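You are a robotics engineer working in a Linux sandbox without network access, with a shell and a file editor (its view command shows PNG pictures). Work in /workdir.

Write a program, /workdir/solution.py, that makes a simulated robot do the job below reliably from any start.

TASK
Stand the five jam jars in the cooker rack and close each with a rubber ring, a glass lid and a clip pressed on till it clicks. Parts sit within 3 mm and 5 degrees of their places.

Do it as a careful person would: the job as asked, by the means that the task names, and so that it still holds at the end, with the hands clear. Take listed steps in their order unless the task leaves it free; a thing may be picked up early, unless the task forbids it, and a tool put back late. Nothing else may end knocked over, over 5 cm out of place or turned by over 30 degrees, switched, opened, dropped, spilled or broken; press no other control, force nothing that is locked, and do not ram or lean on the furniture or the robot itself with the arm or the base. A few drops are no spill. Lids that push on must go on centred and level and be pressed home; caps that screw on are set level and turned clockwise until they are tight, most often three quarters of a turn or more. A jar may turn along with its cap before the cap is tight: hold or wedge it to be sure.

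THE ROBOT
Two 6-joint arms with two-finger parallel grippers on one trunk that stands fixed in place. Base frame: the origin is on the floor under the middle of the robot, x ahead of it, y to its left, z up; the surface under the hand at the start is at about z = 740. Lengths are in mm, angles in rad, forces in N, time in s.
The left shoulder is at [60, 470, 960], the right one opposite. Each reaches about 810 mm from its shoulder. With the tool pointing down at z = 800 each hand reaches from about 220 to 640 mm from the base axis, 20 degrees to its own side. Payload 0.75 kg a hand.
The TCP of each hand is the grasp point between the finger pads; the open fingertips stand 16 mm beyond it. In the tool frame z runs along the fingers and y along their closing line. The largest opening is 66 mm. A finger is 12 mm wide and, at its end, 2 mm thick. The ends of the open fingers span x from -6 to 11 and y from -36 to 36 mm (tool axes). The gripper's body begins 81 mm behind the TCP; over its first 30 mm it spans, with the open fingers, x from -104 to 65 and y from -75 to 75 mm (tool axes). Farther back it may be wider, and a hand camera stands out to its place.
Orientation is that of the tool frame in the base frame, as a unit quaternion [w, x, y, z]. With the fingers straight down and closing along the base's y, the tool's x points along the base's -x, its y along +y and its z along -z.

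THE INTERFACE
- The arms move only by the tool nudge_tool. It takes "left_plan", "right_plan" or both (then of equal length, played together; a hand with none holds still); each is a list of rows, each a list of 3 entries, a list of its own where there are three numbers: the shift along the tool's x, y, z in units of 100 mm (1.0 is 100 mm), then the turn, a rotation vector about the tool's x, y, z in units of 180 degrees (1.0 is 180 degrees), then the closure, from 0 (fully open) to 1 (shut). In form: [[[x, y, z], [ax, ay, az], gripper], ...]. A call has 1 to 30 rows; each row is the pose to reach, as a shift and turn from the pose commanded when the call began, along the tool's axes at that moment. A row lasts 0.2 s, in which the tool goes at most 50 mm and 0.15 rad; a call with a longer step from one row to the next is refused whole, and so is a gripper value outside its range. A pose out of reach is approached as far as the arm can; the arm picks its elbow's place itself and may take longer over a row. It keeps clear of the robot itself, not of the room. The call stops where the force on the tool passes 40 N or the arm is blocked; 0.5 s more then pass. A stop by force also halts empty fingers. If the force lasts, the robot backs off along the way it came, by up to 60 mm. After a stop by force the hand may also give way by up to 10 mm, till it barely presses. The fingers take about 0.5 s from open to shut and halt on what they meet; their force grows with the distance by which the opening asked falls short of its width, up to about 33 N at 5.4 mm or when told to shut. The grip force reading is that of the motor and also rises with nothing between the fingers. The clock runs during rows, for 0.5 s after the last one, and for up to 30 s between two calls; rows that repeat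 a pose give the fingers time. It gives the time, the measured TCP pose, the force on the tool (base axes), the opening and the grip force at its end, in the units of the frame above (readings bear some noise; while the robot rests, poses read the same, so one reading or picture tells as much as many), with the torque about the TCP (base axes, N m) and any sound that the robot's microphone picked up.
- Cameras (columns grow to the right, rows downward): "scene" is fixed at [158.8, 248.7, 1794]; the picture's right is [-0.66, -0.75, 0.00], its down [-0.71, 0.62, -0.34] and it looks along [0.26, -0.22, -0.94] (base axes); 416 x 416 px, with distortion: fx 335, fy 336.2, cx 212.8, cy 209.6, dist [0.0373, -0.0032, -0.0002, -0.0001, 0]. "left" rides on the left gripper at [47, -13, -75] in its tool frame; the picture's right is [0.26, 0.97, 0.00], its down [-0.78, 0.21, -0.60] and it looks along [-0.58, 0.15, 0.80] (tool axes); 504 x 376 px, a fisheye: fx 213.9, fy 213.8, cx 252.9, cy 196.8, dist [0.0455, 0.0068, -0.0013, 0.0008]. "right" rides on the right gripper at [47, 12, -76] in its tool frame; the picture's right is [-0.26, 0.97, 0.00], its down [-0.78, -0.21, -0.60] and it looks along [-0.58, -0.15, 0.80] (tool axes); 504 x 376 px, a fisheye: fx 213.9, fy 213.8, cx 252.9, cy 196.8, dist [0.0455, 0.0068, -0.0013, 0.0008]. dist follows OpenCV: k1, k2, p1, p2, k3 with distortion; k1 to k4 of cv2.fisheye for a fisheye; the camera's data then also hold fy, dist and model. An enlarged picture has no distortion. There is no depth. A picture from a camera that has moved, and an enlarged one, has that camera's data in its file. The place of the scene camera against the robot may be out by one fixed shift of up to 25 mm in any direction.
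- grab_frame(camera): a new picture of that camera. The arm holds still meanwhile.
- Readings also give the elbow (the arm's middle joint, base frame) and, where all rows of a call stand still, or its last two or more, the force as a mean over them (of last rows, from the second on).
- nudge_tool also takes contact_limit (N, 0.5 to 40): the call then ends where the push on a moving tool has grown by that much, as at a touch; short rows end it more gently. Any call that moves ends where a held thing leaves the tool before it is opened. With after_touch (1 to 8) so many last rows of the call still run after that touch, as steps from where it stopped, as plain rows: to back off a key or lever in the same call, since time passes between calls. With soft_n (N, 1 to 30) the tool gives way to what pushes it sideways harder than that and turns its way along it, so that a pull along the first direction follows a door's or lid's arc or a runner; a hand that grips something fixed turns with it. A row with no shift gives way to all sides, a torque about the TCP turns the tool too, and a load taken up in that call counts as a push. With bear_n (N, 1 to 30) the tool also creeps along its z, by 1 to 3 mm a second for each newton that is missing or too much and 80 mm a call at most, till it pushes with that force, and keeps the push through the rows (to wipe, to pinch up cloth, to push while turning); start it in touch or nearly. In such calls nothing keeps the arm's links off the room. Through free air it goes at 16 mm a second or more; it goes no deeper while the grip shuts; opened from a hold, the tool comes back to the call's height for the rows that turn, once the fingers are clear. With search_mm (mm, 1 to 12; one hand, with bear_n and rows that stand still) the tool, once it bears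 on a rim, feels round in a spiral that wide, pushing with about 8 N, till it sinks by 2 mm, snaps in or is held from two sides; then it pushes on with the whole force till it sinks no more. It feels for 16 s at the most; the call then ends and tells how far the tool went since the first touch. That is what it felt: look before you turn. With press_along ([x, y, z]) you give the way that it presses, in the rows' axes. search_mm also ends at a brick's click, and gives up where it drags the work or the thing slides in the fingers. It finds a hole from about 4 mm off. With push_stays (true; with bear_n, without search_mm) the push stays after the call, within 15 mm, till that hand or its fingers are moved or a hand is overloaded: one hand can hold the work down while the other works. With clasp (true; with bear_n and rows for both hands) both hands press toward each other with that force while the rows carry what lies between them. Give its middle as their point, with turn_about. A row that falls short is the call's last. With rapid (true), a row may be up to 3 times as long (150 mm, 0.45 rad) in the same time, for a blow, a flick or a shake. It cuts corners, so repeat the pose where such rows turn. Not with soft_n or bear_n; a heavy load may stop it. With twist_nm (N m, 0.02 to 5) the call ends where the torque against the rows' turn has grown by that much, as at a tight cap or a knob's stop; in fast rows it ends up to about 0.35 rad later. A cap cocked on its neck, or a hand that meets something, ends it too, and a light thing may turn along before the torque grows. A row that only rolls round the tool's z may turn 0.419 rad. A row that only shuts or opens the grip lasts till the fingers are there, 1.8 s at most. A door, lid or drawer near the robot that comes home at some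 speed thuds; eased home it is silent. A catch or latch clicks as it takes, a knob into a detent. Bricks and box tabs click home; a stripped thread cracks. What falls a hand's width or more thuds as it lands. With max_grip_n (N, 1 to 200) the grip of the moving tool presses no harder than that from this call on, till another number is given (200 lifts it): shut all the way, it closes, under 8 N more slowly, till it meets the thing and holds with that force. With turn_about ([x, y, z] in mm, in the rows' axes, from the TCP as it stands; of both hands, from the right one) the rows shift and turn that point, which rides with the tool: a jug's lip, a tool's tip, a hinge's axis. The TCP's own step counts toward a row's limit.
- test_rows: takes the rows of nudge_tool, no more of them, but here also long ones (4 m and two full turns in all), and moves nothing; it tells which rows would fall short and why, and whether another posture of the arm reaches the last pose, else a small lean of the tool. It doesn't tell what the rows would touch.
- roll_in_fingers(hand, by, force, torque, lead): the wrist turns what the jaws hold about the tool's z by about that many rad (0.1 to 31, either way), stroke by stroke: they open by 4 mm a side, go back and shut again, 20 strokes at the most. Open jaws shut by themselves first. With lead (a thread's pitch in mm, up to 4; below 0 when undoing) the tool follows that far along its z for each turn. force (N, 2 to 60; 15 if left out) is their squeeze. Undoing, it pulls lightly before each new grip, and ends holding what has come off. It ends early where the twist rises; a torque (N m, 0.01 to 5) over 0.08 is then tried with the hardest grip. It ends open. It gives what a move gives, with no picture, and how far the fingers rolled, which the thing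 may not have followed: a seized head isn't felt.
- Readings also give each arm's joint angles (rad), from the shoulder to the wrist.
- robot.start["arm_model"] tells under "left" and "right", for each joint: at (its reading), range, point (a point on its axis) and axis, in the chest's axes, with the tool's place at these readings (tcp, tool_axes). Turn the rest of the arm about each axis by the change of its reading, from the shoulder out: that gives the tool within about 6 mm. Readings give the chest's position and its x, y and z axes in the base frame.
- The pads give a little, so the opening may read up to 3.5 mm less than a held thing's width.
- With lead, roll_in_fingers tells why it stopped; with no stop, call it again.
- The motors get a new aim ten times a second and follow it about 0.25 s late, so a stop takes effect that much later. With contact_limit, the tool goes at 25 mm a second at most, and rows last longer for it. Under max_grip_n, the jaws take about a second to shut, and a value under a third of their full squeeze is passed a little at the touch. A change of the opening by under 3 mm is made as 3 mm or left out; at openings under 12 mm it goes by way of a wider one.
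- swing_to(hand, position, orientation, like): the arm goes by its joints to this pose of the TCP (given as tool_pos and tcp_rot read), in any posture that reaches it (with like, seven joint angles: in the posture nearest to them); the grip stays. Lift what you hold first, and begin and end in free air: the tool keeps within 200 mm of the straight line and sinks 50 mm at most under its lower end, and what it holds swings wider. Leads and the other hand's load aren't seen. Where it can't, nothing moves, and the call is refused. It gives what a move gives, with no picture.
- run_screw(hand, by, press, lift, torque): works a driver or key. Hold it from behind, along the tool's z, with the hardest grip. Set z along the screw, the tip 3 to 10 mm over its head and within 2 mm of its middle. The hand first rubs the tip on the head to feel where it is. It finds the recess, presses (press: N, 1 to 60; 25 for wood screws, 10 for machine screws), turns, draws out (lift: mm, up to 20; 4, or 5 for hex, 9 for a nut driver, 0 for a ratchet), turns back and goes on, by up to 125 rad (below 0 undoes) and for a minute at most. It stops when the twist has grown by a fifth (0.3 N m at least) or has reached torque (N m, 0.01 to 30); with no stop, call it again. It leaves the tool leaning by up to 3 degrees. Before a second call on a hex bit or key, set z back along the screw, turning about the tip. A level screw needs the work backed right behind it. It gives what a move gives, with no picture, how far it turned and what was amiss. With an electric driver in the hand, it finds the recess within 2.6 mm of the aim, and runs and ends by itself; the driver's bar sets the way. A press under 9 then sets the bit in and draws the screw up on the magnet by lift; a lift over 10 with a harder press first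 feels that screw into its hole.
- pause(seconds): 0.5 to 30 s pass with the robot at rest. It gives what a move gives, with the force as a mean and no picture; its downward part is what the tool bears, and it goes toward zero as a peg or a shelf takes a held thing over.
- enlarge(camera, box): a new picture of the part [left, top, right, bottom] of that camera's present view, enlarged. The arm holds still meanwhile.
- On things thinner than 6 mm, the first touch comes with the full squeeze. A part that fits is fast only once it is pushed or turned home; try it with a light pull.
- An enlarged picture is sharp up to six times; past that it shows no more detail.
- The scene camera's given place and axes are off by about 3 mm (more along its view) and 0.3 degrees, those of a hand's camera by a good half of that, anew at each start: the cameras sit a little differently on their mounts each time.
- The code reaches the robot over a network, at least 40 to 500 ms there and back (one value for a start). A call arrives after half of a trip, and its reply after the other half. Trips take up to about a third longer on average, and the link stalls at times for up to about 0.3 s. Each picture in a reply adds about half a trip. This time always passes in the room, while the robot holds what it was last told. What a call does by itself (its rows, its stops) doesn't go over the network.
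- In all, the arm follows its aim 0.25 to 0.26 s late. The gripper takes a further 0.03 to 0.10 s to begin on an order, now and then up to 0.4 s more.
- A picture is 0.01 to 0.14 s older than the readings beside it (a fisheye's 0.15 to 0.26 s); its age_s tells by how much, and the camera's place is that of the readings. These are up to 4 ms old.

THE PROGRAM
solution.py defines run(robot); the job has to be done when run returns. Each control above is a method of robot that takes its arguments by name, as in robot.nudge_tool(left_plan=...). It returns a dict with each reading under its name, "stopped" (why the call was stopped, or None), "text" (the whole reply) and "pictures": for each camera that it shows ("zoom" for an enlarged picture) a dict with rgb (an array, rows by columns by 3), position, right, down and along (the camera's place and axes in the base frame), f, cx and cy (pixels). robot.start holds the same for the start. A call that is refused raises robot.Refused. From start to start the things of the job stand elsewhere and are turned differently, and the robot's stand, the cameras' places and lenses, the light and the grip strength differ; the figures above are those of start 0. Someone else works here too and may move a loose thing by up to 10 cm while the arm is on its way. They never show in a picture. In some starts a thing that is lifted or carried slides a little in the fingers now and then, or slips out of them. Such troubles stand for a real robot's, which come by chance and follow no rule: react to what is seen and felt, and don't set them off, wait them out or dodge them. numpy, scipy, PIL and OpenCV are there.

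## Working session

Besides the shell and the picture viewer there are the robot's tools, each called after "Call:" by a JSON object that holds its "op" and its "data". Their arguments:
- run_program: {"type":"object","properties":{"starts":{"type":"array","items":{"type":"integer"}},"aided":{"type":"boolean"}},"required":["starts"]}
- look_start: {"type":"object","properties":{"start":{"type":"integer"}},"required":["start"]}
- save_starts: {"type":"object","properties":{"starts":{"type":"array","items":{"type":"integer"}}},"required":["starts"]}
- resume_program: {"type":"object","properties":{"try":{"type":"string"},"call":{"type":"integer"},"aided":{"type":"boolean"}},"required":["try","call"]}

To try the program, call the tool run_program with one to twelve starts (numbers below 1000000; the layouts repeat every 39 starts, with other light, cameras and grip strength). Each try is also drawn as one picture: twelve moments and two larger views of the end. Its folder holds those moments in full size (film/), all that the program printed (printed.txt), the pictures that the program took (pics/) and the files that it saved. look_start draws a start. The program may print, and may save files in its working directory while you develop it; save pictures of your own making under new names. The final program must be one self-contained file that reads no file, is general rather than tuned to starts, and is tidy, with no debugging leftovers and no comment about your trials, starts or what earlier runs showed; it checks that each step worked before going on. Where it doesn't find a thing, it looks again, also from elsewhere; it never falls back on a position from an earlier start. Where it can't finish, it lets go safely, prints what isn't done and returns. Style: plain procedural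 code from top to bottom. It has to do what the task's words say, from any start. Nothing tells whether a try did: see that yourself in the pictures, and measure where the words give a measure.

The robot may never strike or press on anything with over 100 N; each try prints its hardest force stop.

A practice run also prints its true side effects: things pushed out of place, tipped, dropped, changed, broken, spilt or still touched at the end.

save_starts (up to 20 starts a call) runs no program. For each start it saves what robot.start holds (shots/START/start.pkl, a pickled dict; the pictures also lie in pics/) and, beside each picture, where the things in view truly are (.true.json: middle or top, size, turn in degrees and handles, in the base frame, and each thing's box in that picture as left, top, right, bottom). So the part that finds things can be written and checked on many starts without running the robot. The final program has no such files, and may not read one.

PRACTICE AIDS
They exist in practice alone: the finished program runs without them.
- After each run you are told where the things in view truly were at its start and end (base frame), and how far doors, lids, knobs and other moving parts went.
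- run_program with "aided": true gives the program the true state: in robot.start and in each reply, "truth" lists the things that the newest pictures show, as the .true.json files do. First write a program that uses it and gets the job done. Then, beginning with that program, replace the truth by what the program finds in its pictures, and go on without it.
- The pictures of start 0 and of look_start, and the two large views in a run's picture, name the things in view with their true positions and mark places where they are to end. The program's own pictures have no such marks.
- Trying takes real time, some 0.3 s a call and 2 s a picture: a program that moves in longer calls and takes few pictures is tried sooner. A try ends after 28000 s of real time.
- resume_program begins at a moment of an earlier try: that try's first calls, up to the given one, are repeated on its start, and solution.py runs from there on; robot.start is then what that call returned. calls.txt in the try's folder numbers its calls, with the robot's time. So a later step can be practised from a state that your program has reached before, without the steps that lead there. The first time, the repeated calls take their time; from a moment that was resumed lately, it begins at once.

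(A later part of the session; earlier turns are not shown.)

```bash
cd /workdir && ls runs/023_start5 | head; head -c 14000 runs/023_start5/out.txt
```

```text
calls.txt
film
film.png
log.pkl
out.txt
pics
printed.txt
solution.py
state_132.pkl
state_343.pkl
[33] calibrated left 8
[66] calibrated right 10
[132] missing [0, 0, 0, 0] {'centre': array([485. , -52.9, 748. ]), 'yaw': np.float64(-1.6406094968746698)}
[132] kept state
[132] kept state
[132] MOVE jar left 20 66 3.11 [517.5 186.5 740. ] -> [330.  60. 740.] relay
[138]   sight jar 0.78 [-0.2  0.5  0.4] deg [0. 0. 0.]
[145] grip jar 54.8 miss [-0.   0.3 -0.6] F [-1.3  1.4  3.5]
[147]   held jar 0.8 [-0.8  0.3  0.1] deg [-0.1  0.5  0.5]
[147] room 36.99 0.39
[152]   held jar 0.83 [-0.2  0.5  0.1] deg [0.3 0.1 0.8]
[156] down True miss [ 1.4 -1.2  0.7] F [-0.3  0.4  2. ]
[159]   sight jar 0.79 [ 1.7 -1.7 -0.1] deg [0. 0. 0.]
[159] MOVE jar right 20 66 0.04 [331.7  58.3 739.9] -> [ 503.4 -126.6  748. ] seat
[166]   sight jar 0.85 [-0.   0.2  0.5] deg [0. 0. 0.]
[172] grip jar 54.8 miss [0.3 0.5 1.5] F [-0.1 -0.6  3.1]
[174]   held jar 0.84 [-0.5 -0.6  0.4] deg [-0.4  0.3 -0.9]
[174] room 34.23 0.46
[179]   held jar 0.92 [-0.   0.  -0.1] deg [0.  0.1 0.5]
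[179]   under socket 0.79 [1.  0.3 0. ] deg [0. 0. 0.]
[187] down True miss [0.5 0.1 0.5] F [-1.1 -1.7  4.3]
[190]   sight jar 0.85 [ 0.8  0.4 -0.3] deg [0. 0. 0.]
[190] MOVE jar left 20 66 3.44 [550.1 309.9 740. ] -> [330.  60. 740.] relay
[197]   sight jar 0.0 [-0.2 -0.9 -0.4] deg [0. 0. 0.]
[201] MOVE jar left 20 66 3.48 [495.8 259.9 740. ] -> [330.  60. 740.] relay
[205]   sight jar 0.72 [-0.1 -0.1  0.4] deg [0. 0. 0.]
[211] grip jar 54.8 miss [-0.8  0.6 -2. ] F [ 1.  -0.4  1.7]
[213]   held jar 0.79 [-0.6  0.2  0.1] deg [-0.   0.2 -0. ]
[213] room 35.45 0.39
[218]   held jar 0.81 [-0.   0.6  0.3] deg [ 0.4 -0.1 -0.3]
[222] down True miss [ 0.4 -1.2  0.8] F [-0.9  0.1  3.4]
[225]   sight jar 0.75 [ 0.7 -2.2 -0. ] deg [0. 0. 0.]
[225] MOVE jar right 20 66 0.35 [330.7  57.8 740. ] -> [560.8 -58.2 748. ] seat
[232]   sight jar 0.85 [0.  0.1 0.3] deg [0. 0. 0.]
[238] grip jar 54.8 miss [ 0.4  0.2 -0.8] F [0.7 0.5 3.2]
[240]   held jar 0.85 [ 0.4 -0.2  0.5] deg [-0.1 -0.   0.4]
[240] room 30.98 0.21
[245]   held jar 0.9 [-0.4 -0.3  0.1] deg [-0.2  0.2  0.5]
[245]   under socket 0.74 [0.9 1.  0. ] deg [0. 0. 0.]
[253] down True miss [-0.4 -0.8  0.6] F [-2.8 -3.3  1.2]
[256]   sight jar 0.83 [ 0.6  0.3 -0.2] deg [0. 0. 0.]
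[256] MOVE jar left 32 66 1.04 [687.7 384.4 740. ] -> [420.6 -93.2 748. ] seat
[263]   sight jar 0.77 [-0.2 -0.1  0.6] deg [0. 0. 0.]
[269] grip jar 55.1 miss [-0.1  0.2 -0.4] F [-1.2  0.1  2.8]
[271]   held jar 0.7 [-0.3  0.3  0.1] deg [-0.1 -0.1  0. ]
[271] room 36.19 0.16
[278]   held jar 0.89 [-0.1  0.9 -0. ] deg [ 0.7 -0.   0. ]
[278]   under socket 0.64 [-0.2  0.7  0. ] deg [0. 0. 0.]
[283] down True miss [-0.4  0.3  0.3] F [-3.3  4.8  2.4]
[286]   sight jar 0.84 [ 0.1 -0.7 -0.4] deg [0. 0. 0.]
[286] MOVE jar left 32 66 0.78 [378. 349. 740.] -> [513.5  17.6 748. ] seat
[291]   sight jar 0.92 [-0.9 -0.1  0.2] deg [0. 0. 0.]
[297] grip jar 55.1 miss [-0.4  0.3 -0.1] F [0.4 0.4 3.1]
[299]   held jar 0.92 [0.6 0.8 0.3] deg [-0.1 -0.3  0.1]
[299] room 32.18 0.3
[304]   held jar 0.85 [ 0.2  0.2 -0.2] deg [ 0.1  0.  -0.3]
[304]   under socket 0.66 [ 0.1 -0.7  0. ] deg [0. 0. 0.]
[310] down True miss [ 1.3 -0.7  1.6] F [0.5 0.6 0.3]
[313]   sight jar 0.83 [ 1.7 -1.4 -0.3] deg [0. 0. 0.]
[313] MOVE jar left 43 66 2.28 [680.7 171.8 740. ] -> [426.8  -4.1 748. ] seat
[318]   sight jar 0.83 [-0.1  0.8  0.6] deg [0. 0. 0.]
[324] grip jar 54.8 miss [ 0.  -0.2  0.2] F [-2.3  1.2  2.1]
[326]   held jar 0.78 [ 0.6 -0.7 -0.4] deg [-0.3 -0.3  0.1]
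[326] room 17.4 0.41
[333]   held jar 0.89 [-0.6 -0.1  0.1] deg [-0.2  0.2  0.3]
[333]   under socket 0.69 [-0.2 -0.3  0. ] deg [0. 0. 0.]
[340] down True miss [-0.3 -1.   0.6] F [-1.1  2.5  1.9]
[343]   sight jar 0.86 [0.4 0.2 0. ] deg [0. 0. 0.]
[343] kept state
[343] MOVE ring right 20 26 0.86 [ 592.5 -277.4  760. ] -> [515.2  15.5 808. ] seat
[350]   sight ring 0.98 [ 0.4  0.3 -0.1] deg [0. 0. 0.]
[359] grip ring 11.9 miss [0.2 0.2 0.9] F [-3.8 -0.9  1.8]
[361]   held ring 0.96 [-0.2 -0.2  0.2] deg [ 0.5 -0.3 -0.6]
[361] room 13.99 0.31
[366]   held ring 0.92 [ 0.3  0.1 -0.1] deg [-0.1 -0.1 -0.6]
[366]   under jar 0.77 [-0.   0.5 -0.1] deg [0. 0. 0.]
[370] down True miss [ 0.8 -0.5  0.8] F [0.6 1.  1. ]
[374]   sight ring 0.99 [ 0.4 -0.5  0.3] deg [0. 0. 0.]
[374] MOVE ring right 20 26 1.47 [ 592.4 -363.2  760. ] -> [562.4 -56.9 808. ] seat
[379]   sight ring 0.97 [ 0.7  0.1 -0.2] deg [0. 0. 0.]
[385] grip ring 11.9 miss [ 1.5 -0.1  0.4] F [ 0.  -0.1  1. ]
[387]   held ring 0.92 [1.  0.3 0.1] deg [-0.3 -0.3  0.7]
[387] room 13.54 0.26
[392]   held ring 0.92 [-0.1  0.6  0.2] deg [-0.1 -0.1  0.8]
[392]   under jar 0.71 [ 0.1 -0.2 -0. ] deg [0. 0. 0.]
[396] down True miss [0.  0.2 0.8] F [0.  0.8 1.2]
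[400]   sight ring 0.97 [-0.5  0.2  0.3] deg [0. 0. 0.]
[400] MOVE ring right 20 26 0.75 [ 514.1 -321.1  760. ] -> [427.   -4.2 808. ] seat
[405]   sight ring 0.97 [-0.1  0.5  0. ] deg [0. 0. 0.]
[411] grip ring 10.8 miss [-1.   0.1 -1. ] F [-2.3 -0.1  2.4]
[413]   held ring 0.94 [ 0.2 -0.1  0.3] deg [ 0.3 -0.5  0.6]
[413]     HELD WIDE ring 1.0 [-0.2 -0.1  0.5] deg [ 0.2 -0.6  0. ]
[413] room 33.35 0.44
[418]   held ring 1.0 [ 0.   0.2 -0. ] deg [-0.   0.   0.3]
[418]   under jar 0.69 [ 0.2  0.8 -0.3] deg [0. 0. 0.]
[422] down True miss [0.7 0.2 0.9] F [-1.6 -0.2  4.5]
[426]   sight ring 0.99 [ 1.1 -0.1  0.3] deg [0. 0. 0.]
[426] MOVE ring right 8 26 0.79 [ 513.9 -406.9  760. ] -> [ 505.2 -125.9  808. ] seat
[431]   sight ring 0.97 [-0.   0.8 -0.1] deg [0. 0. 0.]
[437] grip ring 10.8 miss [-0.6 -0.4 -1.2] F [-0.7  0.3  2.2]
[439]   held ring 0.94 [-1.1  1.5  1.3] deg [-1.3 -1.5  1.2]
[439] room 18.55 0.48
[444]   held ring 0.8 [-0.8 -0.   0.9] deg [1.1 0.2 0.4]
[444]   under jar 0.87 [-0.1 -0.5  0.3] deg [0. 0. 0.]
[448] down True miss [-0.   0.8  2. ] F [1.6 0.4 4.2]
[452]   sight ring 0.97 [ 0.8  1.2 -0.2] deg [0. 0. 0.]
[452] MOVE ring right 20 26 0.32 [ 592.5 -449.3  760. ] -> [420.4 -93.1 808. ] seat
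[457]   sight ring 0.97 [ 0.7  0.2 -0.1] deg [0. 0. 0.]
[463] grip ring 11.9 miss [0.4 0.6 0.6] F [-2.   0.3  2.5]
[465]   held ring 1.0 [-0.4  0.  -0.1] deg [ 0.3 -0.3 -0.4]
[465] room 39.35 0.58
[470]   held ring 1.0 [-0.1  0.3  0.1] deg [-0.1 -0.   0.4]
[470]   under jar 0.71 [-0.  -0.3  0.3] deg [0. 0. 0.]
[474] down True miss [1.1 1.2 1.7] F [-1.1 -0.5  5.8]
[478]   sight ring 0.99 [ 1.3  1.1 -0. ] deg [0. 0. 0.]
[478] kept state
[478] MOVE lid left 32 66 0.87 [ 299.8 -115.3  740. ] -> [515.6  15.6 810. ] seat
[485]   sight lid 0.83 [0.5 1.2 0.2] deg [0. 0. 0.]
[492] grip lid 54.8 miss [ 0.2 -0.4 -0.4] F [-2.   4.5  1.3]
[494]   held lid 0.77 [ 0.4 -0.7  0.3] deg [-0.5  0.   0.2]
[494] room 19.77 0.3
[499]   held lid 0.62 [ 0.1 -0.  -0.1] deg [-0.  -0.1 -0.2]
[499]   under ring 0.95 [ 0.1 -0.1  0.5] deg [0. 0. 0.]
[503] down True miss [ 0.9 -0.7  0.8] F [0.6 0.  1.5]
[506]   sight lid 0.88 [0.2 0.1 0.2] deg [0. 0. 0.]
[506] MOVE lid right 20 66 0.86 [ 402.2 -349.8  740. ] -> [561.9 -56.9 810. ] seat
[513]   sight lid 0.82 [0.2 0.8 0.1] deg [0. 0. 0.]
[519] grip lid 54.5 miss [ 0.7 -0.1  0.5] F [-3.4 -1.7  2.5]
[521]   held lid 0.65 [0.7 0.  0.1] deg [ 0.  -0.1  0.1]
[521] room 14.23 0.22
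[526]   held lid 0.71 [ 0.  -0.  -0.2] deg [-0.  -0.2 -0.9]
[526]   under ring 0.71 [ 0.2 -0.2  1.7] deg [0. 0. 0.]
[530] down True miss [0.6 0.4 0.6] F [2.3 0.7 0.8]
[533]   sight lid 0.92 [ 0.3  0.1 -1.3] deg [0. 0. 0.]
[533] MOVE lid right 20 66 0.28 [ 407.2 -439.6  740. ] -> [428.3  -3.6 810. ] seat
[538]   sight lid 0.8 [1.5 0.4 0.2] deg [0. 0. 0.]
[546] grip lid 54.5 miss [ 0.3 -0.5  1. ] F [-3.4 -0.8  3.4]
[548]   held lid 0.57 [ 0.5 -0.  -0.1] deg [ 0.  -0.  -0.5]
[548] room 25.12 0.47
[553]   held lid 0.8 [ 0.  -0.  -0.1] deg [ 0.2 -0.1 -0.9]
[553]   under ring 0.76 [ 0.1 -0.   0.5] deg [0. 0. 0.]
[557] down True miss [0.8 0.5 0. ] F [1.7 1.  5. ]
[560]   sight lid 0.91 [0.2 0.2 0.4] deg [0. 0. 0.]
[560] MOVE lid right 20 66 0.27 [ 422.2 -251.1  740. ] -> [ 505.9 -125.1  810. ] seat
[565]   sight lid 0.8 [0.7 1.4 0.4] deg [0. 0. 0.]
[570] grip lid 55.1 miss [-0.3  0.4 -0.7] F [-2.3 -1.7  3. ]
[572]   held lid 0.72 [-0.5  0.4  0. ] deg [-0.  -0.  -0.2]
[572] room 28.37 0.55
[577]   held lid 0.68 [-0.  -0.1 -0. ] deg [-0.  -0.1 -0.3]
[577]   under ring 0.6 [0.1 0.1 0.4] deg [0. 0. 0.]
[581] down True miss [-0.2  0.  -0.6] F [-0.4  0.6  3.5]
[584]   sight lid 0.88 [-0.4  0.2  0.2] deg [0. 0. 0.]
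[584] MOVE lid right 20 66 0.32 [ 317.9 -260.7  740. ] -> [421.7 -92.3 810. ] seat
[589]   sight lid 0.87 [0.4 0.9 0.4] deg [0. 0. 0.]
[597] grip lid 54.8 miss [0.5 1.5 0. ] F [-2.5 -1.9  2.7]
[599]   held lid 0.72 [ 0.7  0.5 -0.2] deg [-0.1 -0.2 -0.7]
[599] room 24.3 0.45
[604]   held lid 0.77 [-0.1  0.  -0. ] deg [-0.1  0.1 -1. ]
[604]   under ring 0.68 [-0.   0.1  0.1] deg [0. 0. 0.]
[610] down True miss [0.6 0.5 0.3] F [0.3 0.3 2. ]
[613]   sight lid 0.86 [0.6 0.5 0.2] deg [0. 0. 0.]
[613] kept state
[613] MOVE clip right 20 18 4.57 [311.3 -24.5 740. ] -> [ 310. -260.  740.] relay
[618]   sight clip 1.0 [-0.8  0.3  0.7] deg [ 0.   0.  -0.1]
[627] grip clip 1.4 miss [0.9 1.3 0.4] F [-1.1 -2.3  1.4]
[629]   held clip 0.82 [1.4 0.9 0.5] deg [ 0.3 -0.1 -4.7]
[629] room 32.52 0.58
[636]   held clip 0.82 [-0.1  0.  -0.2] deg [ 0.1 -0.1 -0. ]
[640] down True miss [-0.8  0.   1. ] F [-4.3 -5.   9.8]
[644]   sight clip 1.0 [-1.1  0.4  0.5] deg [0.  0.  0.4]
[644] MOVE clip right -40 66 0.58 [ 308.9 -259.6  740.5] -> [ 503.8 -118.1  821.4] seat
[649]   sight clip 1.0 [-0.1 -0.1  0.4] deg [ 0.   0.  -0.3]
[655] grip clip 61.3 miss [ 0.3 -0.1 -0.8] F [-2.1 -2.7  1.6]
[657]   held clip 0.94 [ 0.4  0.3 -0. ] deg [-0.2  0.1 -0.2]
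[657] room 27.78 0.37
[664]   held clip 0.9 [-0.1 -0.1  0. ] deg [0.3 0.2 0.3]
[664]   under lid 0.75 [ 2.3 -6.8  0.2] deg [0. 0. 0.]
[670] down True miss [ 0.6 -0.4  0.5] F [-0.9 -1.2  2.8]
[680] press 42 F [-0.5 -1.1 33.3] moved [-0.1  0.7 -0.8] 0.97 []
[681] press 46 F [-0.3 -0.7 35.4] moved [-0.1  0.7 -0.8] 0.97 []
[684]   held clip 0.88 [-0.  -0.3  0.4] deg [1.3 0.4 0.1]
[684] room 27.52 0.38
[689]   held clip 0.91 [ 0.1 -0.  -0.1] deg [-0.2 -0.   0.3]
[689]   under lid 0.78 [ 3.1 -6.7  0.2] deg [0. 0. 0.]
[695] down True miss [-0.2  0.9  0.6] F [-2.  -0.9  3.7]
[705] press 42 F [ 2.3 -0.1 34.2] moved [-0.2  0.5 -0.6] 0.82 []
[706] press 46 F [ 0.3 -0.8 36.5] moved [-0.1  0.5 -0.7] 0.78 []
[709]   held clip 0.89 [0.  0.1 0.1] deg [-0.6  0.1  0.1]
[709] room 27.22 0.38
[714]   held clip 0.91 [ 0.1  0.1 -0.1] deg [-0.2  0.1  0.1]
[714]   under lid 0.78 [ 2.9 -6.9  0.2] deg [0. 0. 0.]
[720] down True miss [-0.2  0.1  0.7] F [-2.1 -1.3  2.6]
[730] press 42 F [-2.1 -1.6 33.9] moved [-0.   0.6 -0.9] 0.84 []
[731] press 46 F [-2.5 -1.2 35.7] moved [-0.   0.5 -1. ] 0.7 []
[732] PUT FAILED True
[748] rack seen [-0.   0.1  0. ] -0.09
[748] MOVE clip right -40 66 0.58 [ 308.8 -259.6  740.8] -> [ 503.8 -118.1  821.4] seat
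[752]   sight clip 1.0 [0.4 1.  0.1] deg [ 0.   0.  -0.8]
[758] grip clip 61.3 miss [0.1 0.5 0.7] F [-2.3 -2.9  2.4]
[760]   held clip 0.93 [ 0.2 -0.   0.1] deg [-0.2  0.1 -0.3]
[760] room 28.7 0.37
[767]   held clip 0.91 [ 0.1 -0.2  0. ] deg [0.3 0.2 0.2]
[767]   under lid 0.73 [ 2.1 -6.5  0.5] deg [0. 0. 0.]
[773] down True miss [0.5 0.8 0.4] F [-0.9 -0.6  2.4]
[783] press 42 F [-0.2 -0.3 32. ] moved [-0.1  0.1 -1. ] 0.74 []
[784] press 46 F [-0.3 -0.1 35.1] moved [-0.2  0.1 -1.1] 0.74 []
[787]   held clip 0.89 [ 0.1 -0.3  0.5] deg [0.5 0.8 0.1]
[787] room 27.93 0.38
[792]   held clip 0.91 [ 0.1 -0.1  0. ] deg [0.  0.1 0.2]
[792]   under lid 0.78 [ 3.6 -7.  -0.1] deg [0. 0. 0.]
[798] down True miss [-1.1  0.4  0.8] F [-2.1 -0.9  2. ]
[808] press 42 F [-3.4 -1.5 32.8] moved [ 0.6  0.5 -0.6] 0.3 []
[809] press 46 F [ 0.1 -0.9 35.9] moved [ 0.6  0.4 -0.7] 0.28 []
[812]   held clip 0.88 [ 0.  -0.   0.2] deg [-0.2 -0.4  0. ]
[812] room 27.86 0.37
[817]   held clip 0.92 [ 0.   0.1 -0.1] deg [-0.4  0.1  0.3]
[817]   under lid 0.78 [ 3.3 -7.   0.1] deg [0. 0. 0.]
[823] down True miss [0.1 0.  0.5] F [-7.  -2.9  3.9]
[833] press 42 F [-5.5 -3.4 33.3] moved [-0.2  0.7 -0.4] 0.61 []
[834] press 46 F [-6.8 -3.5 35.6] moved [-0.2  0.7 -0.5] 0.58 []
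[835] PUT FAILED True
[851] rack seen [ 0.1 -0.   0. ] -0.08
[851] MOVE clip right -40 66 1.14 [ 309.2 -258.6  740.9] -> [ 503.8 -118.1  821.4] seat
[855]   sight clip 1.0 [-0.1 -1.  -0. ] deg [0.  0.  0.3]
[861] grip clip 61.3 miss [0.3 0.7 0. ] F [-2.4 -2.8  2.3]
[863]   held clip 0.94 [ 0.3  0.4 -0.1] deg [-0.2  0.1 -0.1]
[863] room 28.61 0.36
[870]   held clip 0.91 [ 0.1 -0.1  0.1] deg [0.4 0.3 0.3]
[870]   under lid 0.76 [ 2.8 -7.   0.4] deg [0. 0. 0.]
[876] down True miss [-0.4  0.7 -0. ] F [-4.9 -2.4  3.8]
[886] press 42 F [-2.1 -1.9 33.1] moved [ 0.3  0.6 -0.2] 0.34 []
[887] press 46 F [-2.2 -1.4 36. ] moved [ 0.5  0.5 -0.3] 0.28 []
[890]   held clip 0.9 [ 0.1 -0.2  0.3] deg [0.3 0.4 0.3]
[890] room 28.25 0.37
[895]   held clip 0.91 [ 0.   0.2 -0.1] deg [-0.2  0.1  0.2]
[895]   under lid 0.76 [ 1.9 -6.3  0.4] deg [0. 0. 0.]
[901] down True miss [-0.9 -0.3 -0.1] F [-4.3 -2.1  2. ]
[911] press 42 F [-0.1 -1.  31.1] moved [ 1.3  1.  -0.2] 0.76 []
[912] press 46 F [-2.6 -0.7 34.7] moved [ 1.3  1.  -0.2] 0.76 []
[915]   held clip 0.89 [-0.1  0.1 -0. ] deg [-0.6  0.  -0.2]
[915] room 28.06 0.37
[920]   held clip 0.92 [ 0.  0. -0.] deg [-0.1  0.1  0.1]
[920]   under lid 0.75 [ 2.1 -5.8  0.3] deg [0. 0. 0.]
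[926] down True miss [-0.5 -0.   0.1] F [-3.8 -1.9  1.7]
[936] press 42 F [-4.8 -2.7 32.2] moved [ 1.   1.  -0.5] 0.6 []
[937] press 46 F [-1.6 -1.8 35.1] moved [ 1.   1.  -0.5] 0.57 []
[938] PUT FAILED True
[954] rack seen [-0.  -0.1  0. ] 0.16
[954] MOVE clip right -40 66 2.5 [ 309.1 -259.6  740.9] -> [ 503.8 -118.1  821.4] seat
[958]   sight clip 1.0 [-0.1  0.7  0.1] deg [ 0.   0.  -0.3]
[964] grip clip 61.3 miss [ 0.5  0.2 -0. ] F [-2.8 -3.2  2.6]
[966]   held clip 0.93 [ 0.5  0.  -0.2] deg [-0.3 -0.2 -0.1]
[966] room 28.41 0.36
[973]   held clip 0.9 [ 0.  -0.2  0.1] deg [0.4 0.3 0.5]
[973]   under lid 0.74 [ 2.3 -5.6  0.5] deg [0. 0. 0.]
[980] down True miss [-0.1  1.   0.3] F [-4.4 
```

```bash
cd /workdir && for s in 0 1 2 4 5 6; do echo "== $s"; cat runs/023_start$s/printed.txt | cut -c1-300 | head -20; grep -n "heard\|leaves\|left the\|slid\|slip" runs/023_start$s/out.txt | cut -c1-220 | head -12; done
```

```text
== 0
Not done: the place near x 616, y 53 lacks its lid, clip.
Not done: the place near x 552, y 114 lacks its clip.
Not done: the place near x 472, y 74 lacks its clip.
Not done: the place near x 485, y -13 lacks its clip.
Not done: the place near x 576, y -28 lacks its clip.
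45:[261] STOP stopped in row 7 (left hand): the held thing left the tool; the commanded pose is now the measured one
== 1
Not done: the place near x 443, y -120 lacks its clip.
Not done: the place near x 471, y -35 lacks its clip.
Not done: the place near x 400, y 18 lacks its clip.
Not done: the place near x 352, y -119 lacks its clip.
599:[1824] press 18 F [-1.5  2.8 16.6] moved [-0.3  0.8 -1.6] 0.58 ['heard: snap']
== 2
Not done: the place near x 584, y 39 lacks its clip.
Not done: the place near x 536, y 115 lacks its clip.
Not done: the place near x 450, y 95 lacks its lid, clip.
Not done: the place near x 444, y 3 lacks its ring, lid, clip.
Not done: the place near x 526, y -30 lacks its ring, lid, clip.
41:[243] STOP stopped in row 4 (left hand): the held thing left the tool; the commanded pose is now the measured one
78:[354] STOP stopped (right hand): the held thing left the tool; the commanded pose is now the measured one
97:[413] STOP stopped in row 5 (left hand): the held thing left the tool; the commanded pose is now the measured one
== 4
Not done: the place near x 472, y -100 lacks its clip.
Not done: the place near x 400, y -43 lacks its clip.
Not done: the place near x 330, y -89 lacks its clip.
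Not done: the place near x 352, y -179 lacks its ring, lid, clip.
Not done: the place near x 442, y -179 lacks its ring, lid, clip.
47:[270] STOP stopped in row 4 (left hand): the held thing left the tool; the commanded pose is now the measured one
93:[409] STOP stopped in row 3 (right hand): the held thing left the tool; the commanded pose is now the measured one
235:[712] TEXT heard: thud
== 5
Not done: the place near x 562, y -57 lacks its clip.
Not done: the place near x 516, y 16 lacks its clip.
Not done: the place near x 429, y -3 lacks its clip.
Not done: the place near x 422, y -92 lacks its clip.
Not done: the place near x 506, y -125 lacks its clip.
834:[3217] press 30 F [ 0.9 -0.4 21.4] moved [-1.  -0.4 -2.6] 0.34 ['heard: snap']
== 6
Not done: the place near x 532, y 28 lacks its clip.
Not done: the place near x 475, y 93 lacks its clip.
Not done: the place near x 390, y 60 lacks its clip.
Not done: the place near x 397, y -31 lacks its ring, lid, clip.
Not done: the place near x 483, y -51 lacks its clip.
881:[3390] STOP stopped (left hand): the held thing left the tool; the commanded pose is now the measured one
882:[3390] TEXT heard: thud
```

```bash
cd /workdir && cat lib0.py | head -60; cat t26.py; cat exp/e8.py; cat t23.py; cat t27.py; ls shots | head -50
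```

```text
import pickle, json, numpy as np, cv2
from PIL import Image
def load(s): return pickle.load(open(f'shots/{s}/start.pkl','rb'))
def up(a,k): return cv2.resize(a,None,fx=k,fy=k,interpolation=cv2.INTER_CUBIC)
def save(a,n): Image.fromarray(a).save(f'/workdir/v/{n}.png')
import glob
def lastrun(k=-1): return sorted(glob.glob('/workdir/runs/*'))[k]
def sheet(ims,name,cols=3,size=None):
    if size: ims=[cv2.resize(i,None,fx=size/max(i.shape[:2]),fy=size/max(i.shape[:2]),interpolation=cv2.INTER_AREA if size<max(i.shape[:2]) else cv2.INTER_CUBIC) for i in ims]
    H=max(i.shape[0] for i in ims); W=max(i.shape[1] for i in ims)
    rows=(len(ims)+cols-1)//cols; out=np.zeros((rows*H,cols*W,3),np.uint8)
    for n,i in enumerate(ims):
        if i.ndim==2: i=np.dstack([i]*3)
        out[n//cols*H:n//cols*H+i.shape[0],n%cols*W:n%cols*W+i.shape[1]]=i
    save(out,name)
def rd(f): return np.array(Image.open(f).convert('RGB'))
import pickle,sys
from sol import *
from lib0 import *
ims=[]; cache={}
for a in sys.argv[2:]:
    r,c=a.split(':'); V=cache.get(r) or cache.setdefault(r,pickle.load(open(f'runs/{r}/views.pkl','rb')))
    v=[v for v in V if v['call']==int(c)][0]; h=v['hand']
    ARM[h]=dict(mount=v['mount']); w=seen_from(v,h,LEVEL)
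    c0=np.array([-8,0,18.]); z=c0-w['place']; z/=np.linalg.norm(z); x=np.cross(w['axes'][:,1],z); x/=np.linalg.norm(x); A=np.c_[x,np.cross(z,x),z]
    u,vv=np.meshgrid(np.linspace(-.2,.2,190),np.linspace(-.3,.42,342))
    P=w['place']+np.stack([u,vv,0*u+1],-1)@A.T*100
    im=np.ascontiguousarray(np.nan_to_num(sample(v['rgb'].astype(np.float32),project(w,P))).astype(np.uint8))
    cv2.putText(im,a[-6:],(5,22),0,.6,(255,255,0),2); ims.append(im)
sheet(ims,'a',int(sys.argv[1]))
def main(robot):
    resume(robot,'0[12][89]_start*'); drop_false_parts(); STACKS.sort(key=lambda s:-s['place'][0]); [s.setdefault('tab',0.) for s in STACKS]
    for p in PARTS:
        if p['kind']=='ring' and p['pose'][1][0,0]==1: p['pose']=(p['pose'][0],rot_z(np.pi))
    fill_rack(robot); park(robot,'left'); park(robot,'right')
from t14 import *
np.set_printoptions(precision=2,suppress=True,linewidth=200)
for s in (3,8,2,9):
    state(f'runs/018_start{s}'); [x.update(tries=0) for x in STACKS]
    c=max((p for p in PARTS if p['kind']=='clip'),key=lambda p:apart(p['pose'][0],shoulder('left')))
    print(s,c['pose'][0],'faults0',ARM['left']['faults'][0], 'q1 fault',ARM['left']['faults'][1:3,4], 'map',MAP['height'][cell_of(c['pose'][0])],MAP['room'][cell_of(c['pose'][0])])
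    res=[]
    for k in (2,4,5,6,8):
        a,b=CLIP_LINE[k],CLIP_LINE[k+1]
        for az in heading(b-a)+np.array([0,np.pi]):
            for lean in (32,43,48,53,58,63,68):
                hold=tips_at(at_height((a+b)/2,7),aim(az,np.radians(lean))); pose=composed(c['pose'],hold)
                q=joints_to_reach('left',pose); room=clearance((pose[0][None],pose[1][None]),hand_points(18),obstacles(c['pose'][0]))[0]
                res.append((joint_margin(q),k,lean,np.degrees(wrap(heading(pose[1][:,2])-heading(pose[0]-shoulder('left')))),room,q,joint_margin(joints_to_reach('left',raised(pose,HOVER),q)),joint_margin(joints_to_reach('left',overhead('left',pose),q))))
    for r in sorted(res,key=lambda r:-r[0])[:5]: print('  m %.3f seg %d lean %d daz %.0f room %.0f'%r[:5],r[5],'%.2f %.2f'%r[6:])
import pickle,sys
from sol import *
from lib0 import *
V=pickle.load(open('runs/023_start4/views.pkl','rb')); ims=[]
for c in (336,341,343,369,374,397,402,434):
    v=[v for v in V if v['call']==c][0]; h=v['hand']
    ARM[h]=dict(mount=v['mount']); w=seen_from(v,h,LEVEL)
    c0=np.array([4,0,13.]); z=c0-w['place']; z/=np.linalg.norm(z); x=np.cross(w['axes'][:,1],z); x/=np.linalg.norm(x); A=np.c_[x,np.cross(z,x),z]
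    u,vv=np.meshgrid(np.linspace(-.13,.13,300),np.linspace(-.13,.13,300))
    P=w['place']+np.stack([u,vv,0*u+1],-1)@A.T*100
    im=np.ascontiguousarray(np.nan_to_num(sample(v['rgb'].astype(np.float32),project(w,P)))); im=(255*(im/255)**.6).astype(np.uint8)
    im[::50,:]=im[::50,:]//2+100; im[:,::50]=im[:,::50]//2+100
    cv2.putText(im,f"{c} {v['gap']}",(5,22),0,.6,(255,255,0),2); ims.append(im)
sheet(ims,'a',4)
0
1
10
11
12
13
14
15
16
17
18
19
2
3
4
5
6
7
8
9
```

```bash
cd /workdir && sed -n 40,52p runs/023_start0/out.txt | cut -c1-200; echo; sed -n 36,46p runs/023_start2/out.txt| cut -c1-200; echo ...; sed -n 72,106p runs/023_start2/out.txt| cut -c1-200; echo; sed -n 42,52p runs/023_start4/out.txt| cut -c1-200; echo ...; sed -n 86,100p runs/023_start4/out.txt| cut -c1-200; ls runs/023_start4/film
```

```text
[245] down True miss [-0.4  0.   0.5] F [-1.1  0.8  1.4]
[248]   sight jar 0.78 [ 0.9 -1.3  0.3] deg [0. 0. 0.]
[248] MOVE jar left 43 66 2.38 [745.6 394.  740. ] -> [422.9  31.2 748. ] seat
[253]   sight jar 0.8 [0.4 0.8 0.4] deg [0. 0. 0.]
[260] grip jar 55.1 miss [-0.9 -0.2 -1.8] F [-5.3  0.7  1.5]
[261] STOP stopped in row 7 (left hand): the held thing left the tool; the commanded pose is now the measured one
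[261] PUT FAILED False
[271] rack seen [ 0.2 -0.5  0. ] -0.19
[271]   sight jar 0.34 [ 3.  -2.8 -1.4] deg [0. 0. 0.]
[271] MOVE jar left 43 66 2.41 [745.8 387.7 740. ] -> [422.9  31.2 748. ] seat
[277]   sight jar 0.81 [ 0.5 -0.7 -0.1] deg [0. 0. 0.]
[286] grip jar 54.7 miss [ 1.3 -0.3  2.3] F [-6.5  1.1  1.4]
[288]   held jar 0.76 [0.2 0.1 0.8] deg [0.4 0.2 0.4]

[230] MOVE jar left 20 66 0.13 [444.1   4.2 748.2] -> [441.8   5.3 748. ] seat
[234]   sight jar 0.81 [-0.  -0.2 -0.4] deg [0. 0. 0.]
[240] grip jar 54.8 miss [-0.9  0.7 -0.9] F [-0.5  1.   3.7]
[242]   held jar 0.87 [-0.5  0.2  0.2] deg [ 0.1  0.4 -0.8]
[242] room 33.88 0.35
[243] STOP stopped in row 4 (left hand): the held thing left the tool; the commanded pose is now the measured one
[243] PUT FAILED False
[253] rack seen [-0.1 -0.2  0. ] 0.21
[253]   sight jar 0.95 [-2.3 -0.9 -2.1] deg [0. 0. 0.]
[253] MOVE jar left 20 66 0.63 [439.5   4.4 745.9] -> [441.8   5.3 748. ] seat
[257]   sight jar 0.78 [0.8 1.1 1.9] deg [0. 0. 0.]
...
[337] kept state
[337] MOVE ring right 20 26 4.06 [ 563.7 -202.3  760. ] -> [443.6   3.4 808. ] seat
[344]   sight ring 0.97 [ 0.3 -0.8 -1.2] deg [0. 0. 0.]
[350] grip ring 10.6 miss [-0.4  0.1 -1.3] F [-1.9 -0.8  1.5]
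[352]   held ring 0.91 [0.3 0.5 0.6] deg [-0.1 -0.1  0.3]
[352] room 38.47 0.38
[354] STOP stopped (right hand): the held thing left the tool; the commanded pose is now the measured one
[354] PUT FAILED False
[367] rack seen [-0.5 -0.2  0. ] 0.32
[367]   sight ring 0.86 [ 0.7 -2.3 -1.7] deg [0. 0. 0.]
[367] MOVE ring right 20 26 4.07 [ 562.8 -289.1  760. ] -> [443.6   3.4 808. ] seat
[373]   sight ring 0.96 [-0.3 -0.2 -1. ] deg [0. 0. 0.]
[379] grip ring 11.4 miss [ 0.2 -0.4 -1.1] F [-2.6 -1.6  1.1]
[381]   held ring 0.93 [0.1 0.5 0.2] deg [-0.6  0.2  0.2]
[381] room 39.2 0.37
[386]   held ring 0.89 [0.1 0.4 0. ] deg [-0.3 -0.2  0.9]
[386]   under jar 0.7 [-0.6 -0.  -0.5] deg [0. 0. 0.]
[390] down True miss [-0.8  1.  -0.5] F [-1.  -0.8  3.8]
[394]   sight ring 0.96 [1.7 0.3 0.1] deg [0. 0. 0.]
[394] MOVE ring left 20 26 0.66 [444.6   3.8 807.6] -> [535.7 115.8 808. ] seat
[401]   sight ring 0.96 [1.  0.1 0.6] deg [0. 0. 0.]
[410] grip ring 10.8 miss [-0.5  1.2 -3.5] F [-2.8  4.7  1.3]
[412]   held ring 0.58 [-0.3  0.  -0.1] deg [ 0.  -0.7  0.7]
[412]     HELD WIDE ring 0.62 [ 0.8  0.2 -0.8] deg [ 0.4 -1.   0.6]
[412] room 17.76 0.22
[413] STOP stopped in row 5 (left hand): the held thing left the tool; the commanded pose is now the measured one
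[413] PUT FAILED False
[424] rack seen [-0.2  0.1  0. ] 0.0
[424]   sight ring 0.79 [-4.1  0.1 -4.7] deg [-3.9  0.7 -0.1]
[424] MOVE ring right 20 26 4.48 [ 483.3 -331.2  760. ] -> [443.6   3.4 808. ] seat
[430]   sight ring 0.96 [-0.5  0.  -1.7] deg [0. 0. 0.]
[438] grip ring 11.0 miss [-1.3 -0.6 -1.5] F [-0.5 -0.4  2.5]
[440]   held ring 0.77 [-0.2 -0.2  0. ] deg [-0.4 -0.7 -0.7]
[440] room 38.57 0.38
[445]   held ring 0.78 [-0.1  0.3  0.3] deg [-0.2 -0.4  0.6]

[254] MOVE jar left 32 66 1.67 [714.2 181.8 740. ] -> [359.4   4.8 748. ] seat
[259]   sight jar 0.82 [ 0.6  0.2 -0.8] deg [0. 0. 0.]
[267] grip jar 54.7 miss [ 0.2 -0.4  2.8] F [-4.3  1.8  2.8]
[269]   held jar 0.73 [-0.9 -0.  -0.4] deg [0.1 0.6 0. ]
[269] room 24.71 0.3
[270] STOP stopped in row 4 (left hand): the held thing left the tool; the commanded pose is now the measured one
[270] PUT FAILED False
[279] rack seen [ 0.2 -0.3  0. ] -0.08
[279]   sight jar 0.41 [ 0.1 -2.6 -1.2] deg [0. 0. 0.]
[279] MOVE jar left 32 66 1.47 [710.  180.1 740. ] -> [359.4   4.8 748. ] seat
[285]   sight jar 0.78 [ 0.7 -0.7 -1.2] deg [0. 0. 0.]
...
[382] MOVE ring right 20 26 0.93 [ 534.7 -252.4  760. ] -> [494.2 -50.3 808. ] seat
[387]   sight ring 0.99 [ 0.1 -0.5 -0.2] deg [0. 0. 0.]
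[395] grip ring 11.8 miss [0.4 0.2 1.4] F [-3.  -1.5  1.9]
[397]   held ring 0.96 [-0.5 -0.2  0.4] deg [-0.4 -0.5 -0.8]
[397] room 14.4 0.39
[402]   held ring 0.6 [1.5 0.6 1.4] deg [-1.   0.3  1. ]
[402]   under jar 0.77 [-0.5 -0.6 -0.9] deg [0. 0. 0.]
[409] STOP stopped in row 3 (right hand): the held thing left the tool; the commanded pose is now the measured one
[409] down False miss [-0.2  0.2 -1.3] F [-0.5 -1.5  1.3]
[409] PUT FAILED False
[422] rack seen [ 0.2 -0.2  0. ] -0.12
[422]   sight ring 0.97 [ 0.8 -0.7 -0.7] deg [0. 0. 0.]
[422] MOVE ring right 20 26 1.04 [ 432.  -362.9  760. ] -> [494.2 -50.3 808. ] seat
[426]   sight ring 0.97 [-0.1 -0.2 -0. ] deg [0. 0. 0.]
[432] grip ring 11.4 miss [ 0.1 -0.9 -0.4] F [0.8 0.5 2.3]
00_0s.png
01_46s.png
02_97s.png
03_138s.png
04_221s.png
05_345s.png
06_531s.png
07_690s.png
08_853s.png
09_1001s.png
10_1232s.png
11_1502s.png
```

View /workdir/runs/023_start2/film.png

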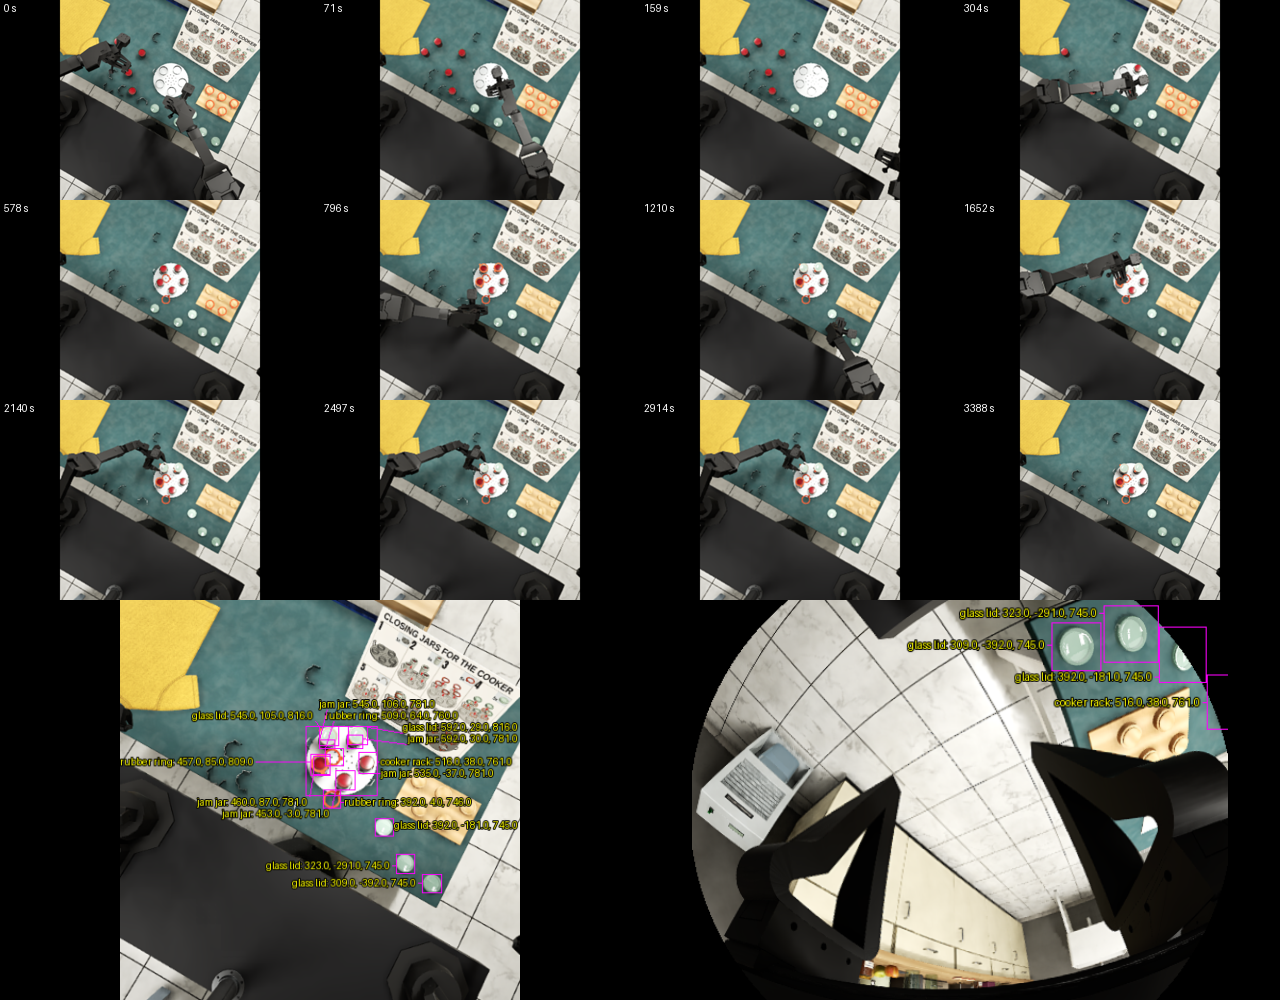

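```bash
cd /workdir && ls exp src_old1 runs; grep -l max_grip exp/* src_old1/* runs/*/solution.py 2>/dev/null; for f in exp/e[3-7].py; do echo "=== $f"; head -c 2500 $f; done
```

```text
exp:
body.py
common.py
common_old.py
e1.py
e2.py
e3.py
e4.py
e5.py
e6.py
e7.py
e8.py
e9.py
full.py

runs:
002_start1
003_start6
004_start6
005_start6
006_start6
007_start2
008_start3
008_start6
009_start6
010_start6
011_start0
011_start1
011_start16
011_start17
011_start19
011_start3
011_start6
011_start9
012_start6
013_start6
014_start6
015_start6
016_start6
017_start6
018_start0
018_start1
018_start2
018_start3
018_start4
018_start5
018_start6
018_start7
018_start8
018_start9
019_start6
020_start6
021_start6
022_start6
023_start0
023_start1
023_start2
023_start4
023_start5
023_start6
024_start4

src_old1:
a_core.py
b_rack.py
c_parts.py
dev.py
runs/020_start6/solution.py
runs/021_start6/solution.py
=== exp/e3.py
def main(robot):
    restore(robot,'/workdir/runs/011_start6/state_131.pkl')
    S=on_rack(SOCKETS); t=S[np.argmin(S[:,0]+0.3*S[:,1])]; say(S,t)
    jar=move_round(robot,'left','jar',np.array([417,231,740.]),t,.35,48,0,0.5)
    follow(robot,'left',[up(true_pose('left'),60)]); park(robot,'left'); keep()
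    t=at_height(jar[0],PLATE+60)
    move_round(robot,'right','ring',np.array([532,-201,760.]),t,.35,-2,54,2.5,above=22); keep()
    move_round(robot,'right','lid',np.array([432,-231,740.]),t+2*UP,.35,2,50,.5,above=22)
    follow(robot,'right',[up(true_pose('right'),60)]); park(robot,'right'); keep()
=== exp/e4.py
def main(robot):
    restore(robot,'/workdir/runs/012_start6/state_246.pkl'); h='left'; TAG[0]='clip'
    p=np.array([367,363,740.]); swing(robot,h,vantage(h,p,200)); c,v=relook(robot,h,'clip',p)
    ax=aim(heading(c[1][:,0]),np.radians(-40)); g=(placed(c,[-6,0,6])-ax@[3.85,0,16],ax)
    goto(robot,h,up(g,40)); c,v=relook(robot,h,'clip',p); ax=aim(heading(c[1][:,0]),np.radians(-40)); g=(placed(c,[-6,0,6])-ax@[3.85,0,16],ax)
    settle(robot,h,up(g,20)); down(robot,h,g); held=rel(true_pose(h),c); inhand(robot,h,'clip',held,(3,3,3,.1,.1,.1)); grip(robot,h,0)
    follow(robot,h,[up(g,25)],step=10); held=inhand(robot,h,'clip',held,(3,3,3,.1,.1,.1))
    lid=np.array([397.3,-29.4,821.4]); az=heading(lid-shoulder(h))-np.radians(30)
    def tool_for(held):
        R=aim(az,np.radians(50))@held[1]; w=np.cross(R[:,0],UP); R=turn(w)@R
        return comp((lid-7*R[:,2],R),inv(held))
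    g=tool_for(held); goto(robot,h,up(g,45),z=900); held=inhand(robot,h,'clip',held,(3,3,3,.1,.1,.1)); g=tool_for(held); settle(robot,h,up(g,33)); keep()
    follow(robot,h,[up(g,28)],step=5); ARM[h]['touching']=True; s=ARM[h]['sent']
    for k in range(1,15):
        r=send(robot,h,[up(s,-3*k)]*3); say(28-3*k,true_pose(h)[0]-g[0],ARM[h]['force'],r['left_finger_gap'])
        if k%3==0: inhand(robot,h,'clip',held,(3,3,3,.1,.1,.1))
        if r['stopped'] or 'click' in r['text']: say(r['text']); break
    inhand(robot,h,'clip',held,(3,3,3,.1,.1,.1)); grip(robot,h,66); ARM[h]['touching']=False; follow(robot,h,[up(g,45)],step=10); look(robot,h,np.vstack([circle(lid+15*UP,40),circle(lid-30*UP,40)]))
    follow(robot,h,[up(g,70)]); park(robot,h)
    for sw in (0,.8):
        swing(robot,'right',vantage('right',lid,190,sw,.5)); look(robot,'right',np.vstack([circle(lid+15*UP,40),circle(lid-30*UP,40)]))
    keep()
=== exp/e5.py
def main(robot):
    restore(robot,'/workdir/runs/012_start6/state_246.pkl'); h='right'
    np.set_printoptions(formatter={'float':lambda x:f'{x:6.1f}'})
    swing(robot,h,(np.array([400,-100,900.]),aim(.8,.35))); q0=joints_for(h,ARM[h]['sent'])
    def show(t,r,c): say(t,r['time'],(ARM[h]['q']-q0)*1e3,'J',(np.delete(r[h+'_joint angles'],2)-q0)*1e3)
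    for d in ([0,0,0,0,0,0],[20,40,25,20,20,20],[20,45,30,25,25,25],[-20,-40,-25,-20,-20,-20],[-15,-15,-15,-15,-15,-15],[0,0,0,0,0,0],[5,5,5,5,5,5]):
        r=send(robot,h,[tool_at(h,q0+np.array(d)*1e-3)]*2); show(str(d),r,d)
        for k in range(3): r=take_readings(robot.pause(seconds=0.5 if k<2 else 3)); show('   ',r,d)
    say(r[h+'_tcp_rot'],r[h+'_tool_pos'],r['text'])
=== exp/e6.py
def main(robot):
    restore(robot,'/workdir/runs/011_start6/state_131.pkl')
    rng=np.random.default_rng(0)
    cases=[(rng.uniform(380,700),rng.uniform(-.5,.5),rng.uniform(.2,.9)) for _ in range(8)]
    h='left'
    for name,ease,hold,wr,step in (('none slow',np.ones(6),1,0,1.5),('waist+wr slow',np.array([0,1,1,1,1,1.]),1,1,1.5),('waist+wr 4',np.array([0,1,1,1,1,1.]),1,1,4),('none+wr slow',np.ones(6),1,1,1.5)):
        EASE[:]=ease,hold; E=[]
        for D,sw,az in cases:
            p=shoulder(h)+D*flat(-az); p[2]=860
            for lean in np.arange(.3,1.2,.05):
                g=(p,aim(-az+sw*(D<600),lean))
                if joint_margin(h,up(g,70))>.03: break
            swing(robot,h,up(g,70)); row=[]
            follow(robot,h,[up(g,35)],step=step*3); row.append(true_pose(h)[0]-g[0]-35*UP)
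            follow(robot,h,[up(g,25)],step=step); row.append(true_pose(h)[0]-g[0]-25*UP)
            for z in (14,5,0):
                follow(robot,h,[by_wrist(h,up(g,z),0*UP) if wr else up(g,z)],step=step); row.append(true_pose(h)[0]-g[0]-z*UP)
            take_readings(robot.pause(seconds=2)); row.append(true_pose(h)[0]-g[0])
            E.append(np.r_[np.ravel([(np.hypot(*r[:2]),r[2]) for r in row]),np.degrees(np.linalg.norm(turn_vector(true_pose(h)[1]@g[1].T)))])
            follow(robot,h,[up(g,60)])
        say(name); say('\n',np.array(E)); say('rms',np.sqrt((np.array(E)**2).mean(0)))
=== exp/e7.py
def main(robot):
    restore(robot,'/workdir/runs/011_start6/state_131.pkl'); h='left'
    np.set_printoptions(formatter={'float':lambda x:f'{x:6.1f}'})
    p=shoulder(h)+640*flat(-.5); p[2]=860; g=(p,aim(-.5,.65)); swing(robot,h,up(g,70)); follow(robot,h,[up(g,50)],step=5); s=ARM[h]['sent']
    for rows,dz,n in ((1,2,25),(1,-2,20),(3,6,10)):
        for k in range(n):
            s=up(s,-dz); r=send(robot,h,[blend(ARM[h]['sent'],s,(i+1)/rows) for i in range(rows)]+[s])
            c=joints_for(h,s,ARM[h]['q']); say(dz,'pos',s[0]-ARM[h]['read'][0],'J',(c-np.delete(r[h+'_joint angles'],2))*1e3,'q',c[1:3]*1e3,'F',ARM[h]['force'])
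```

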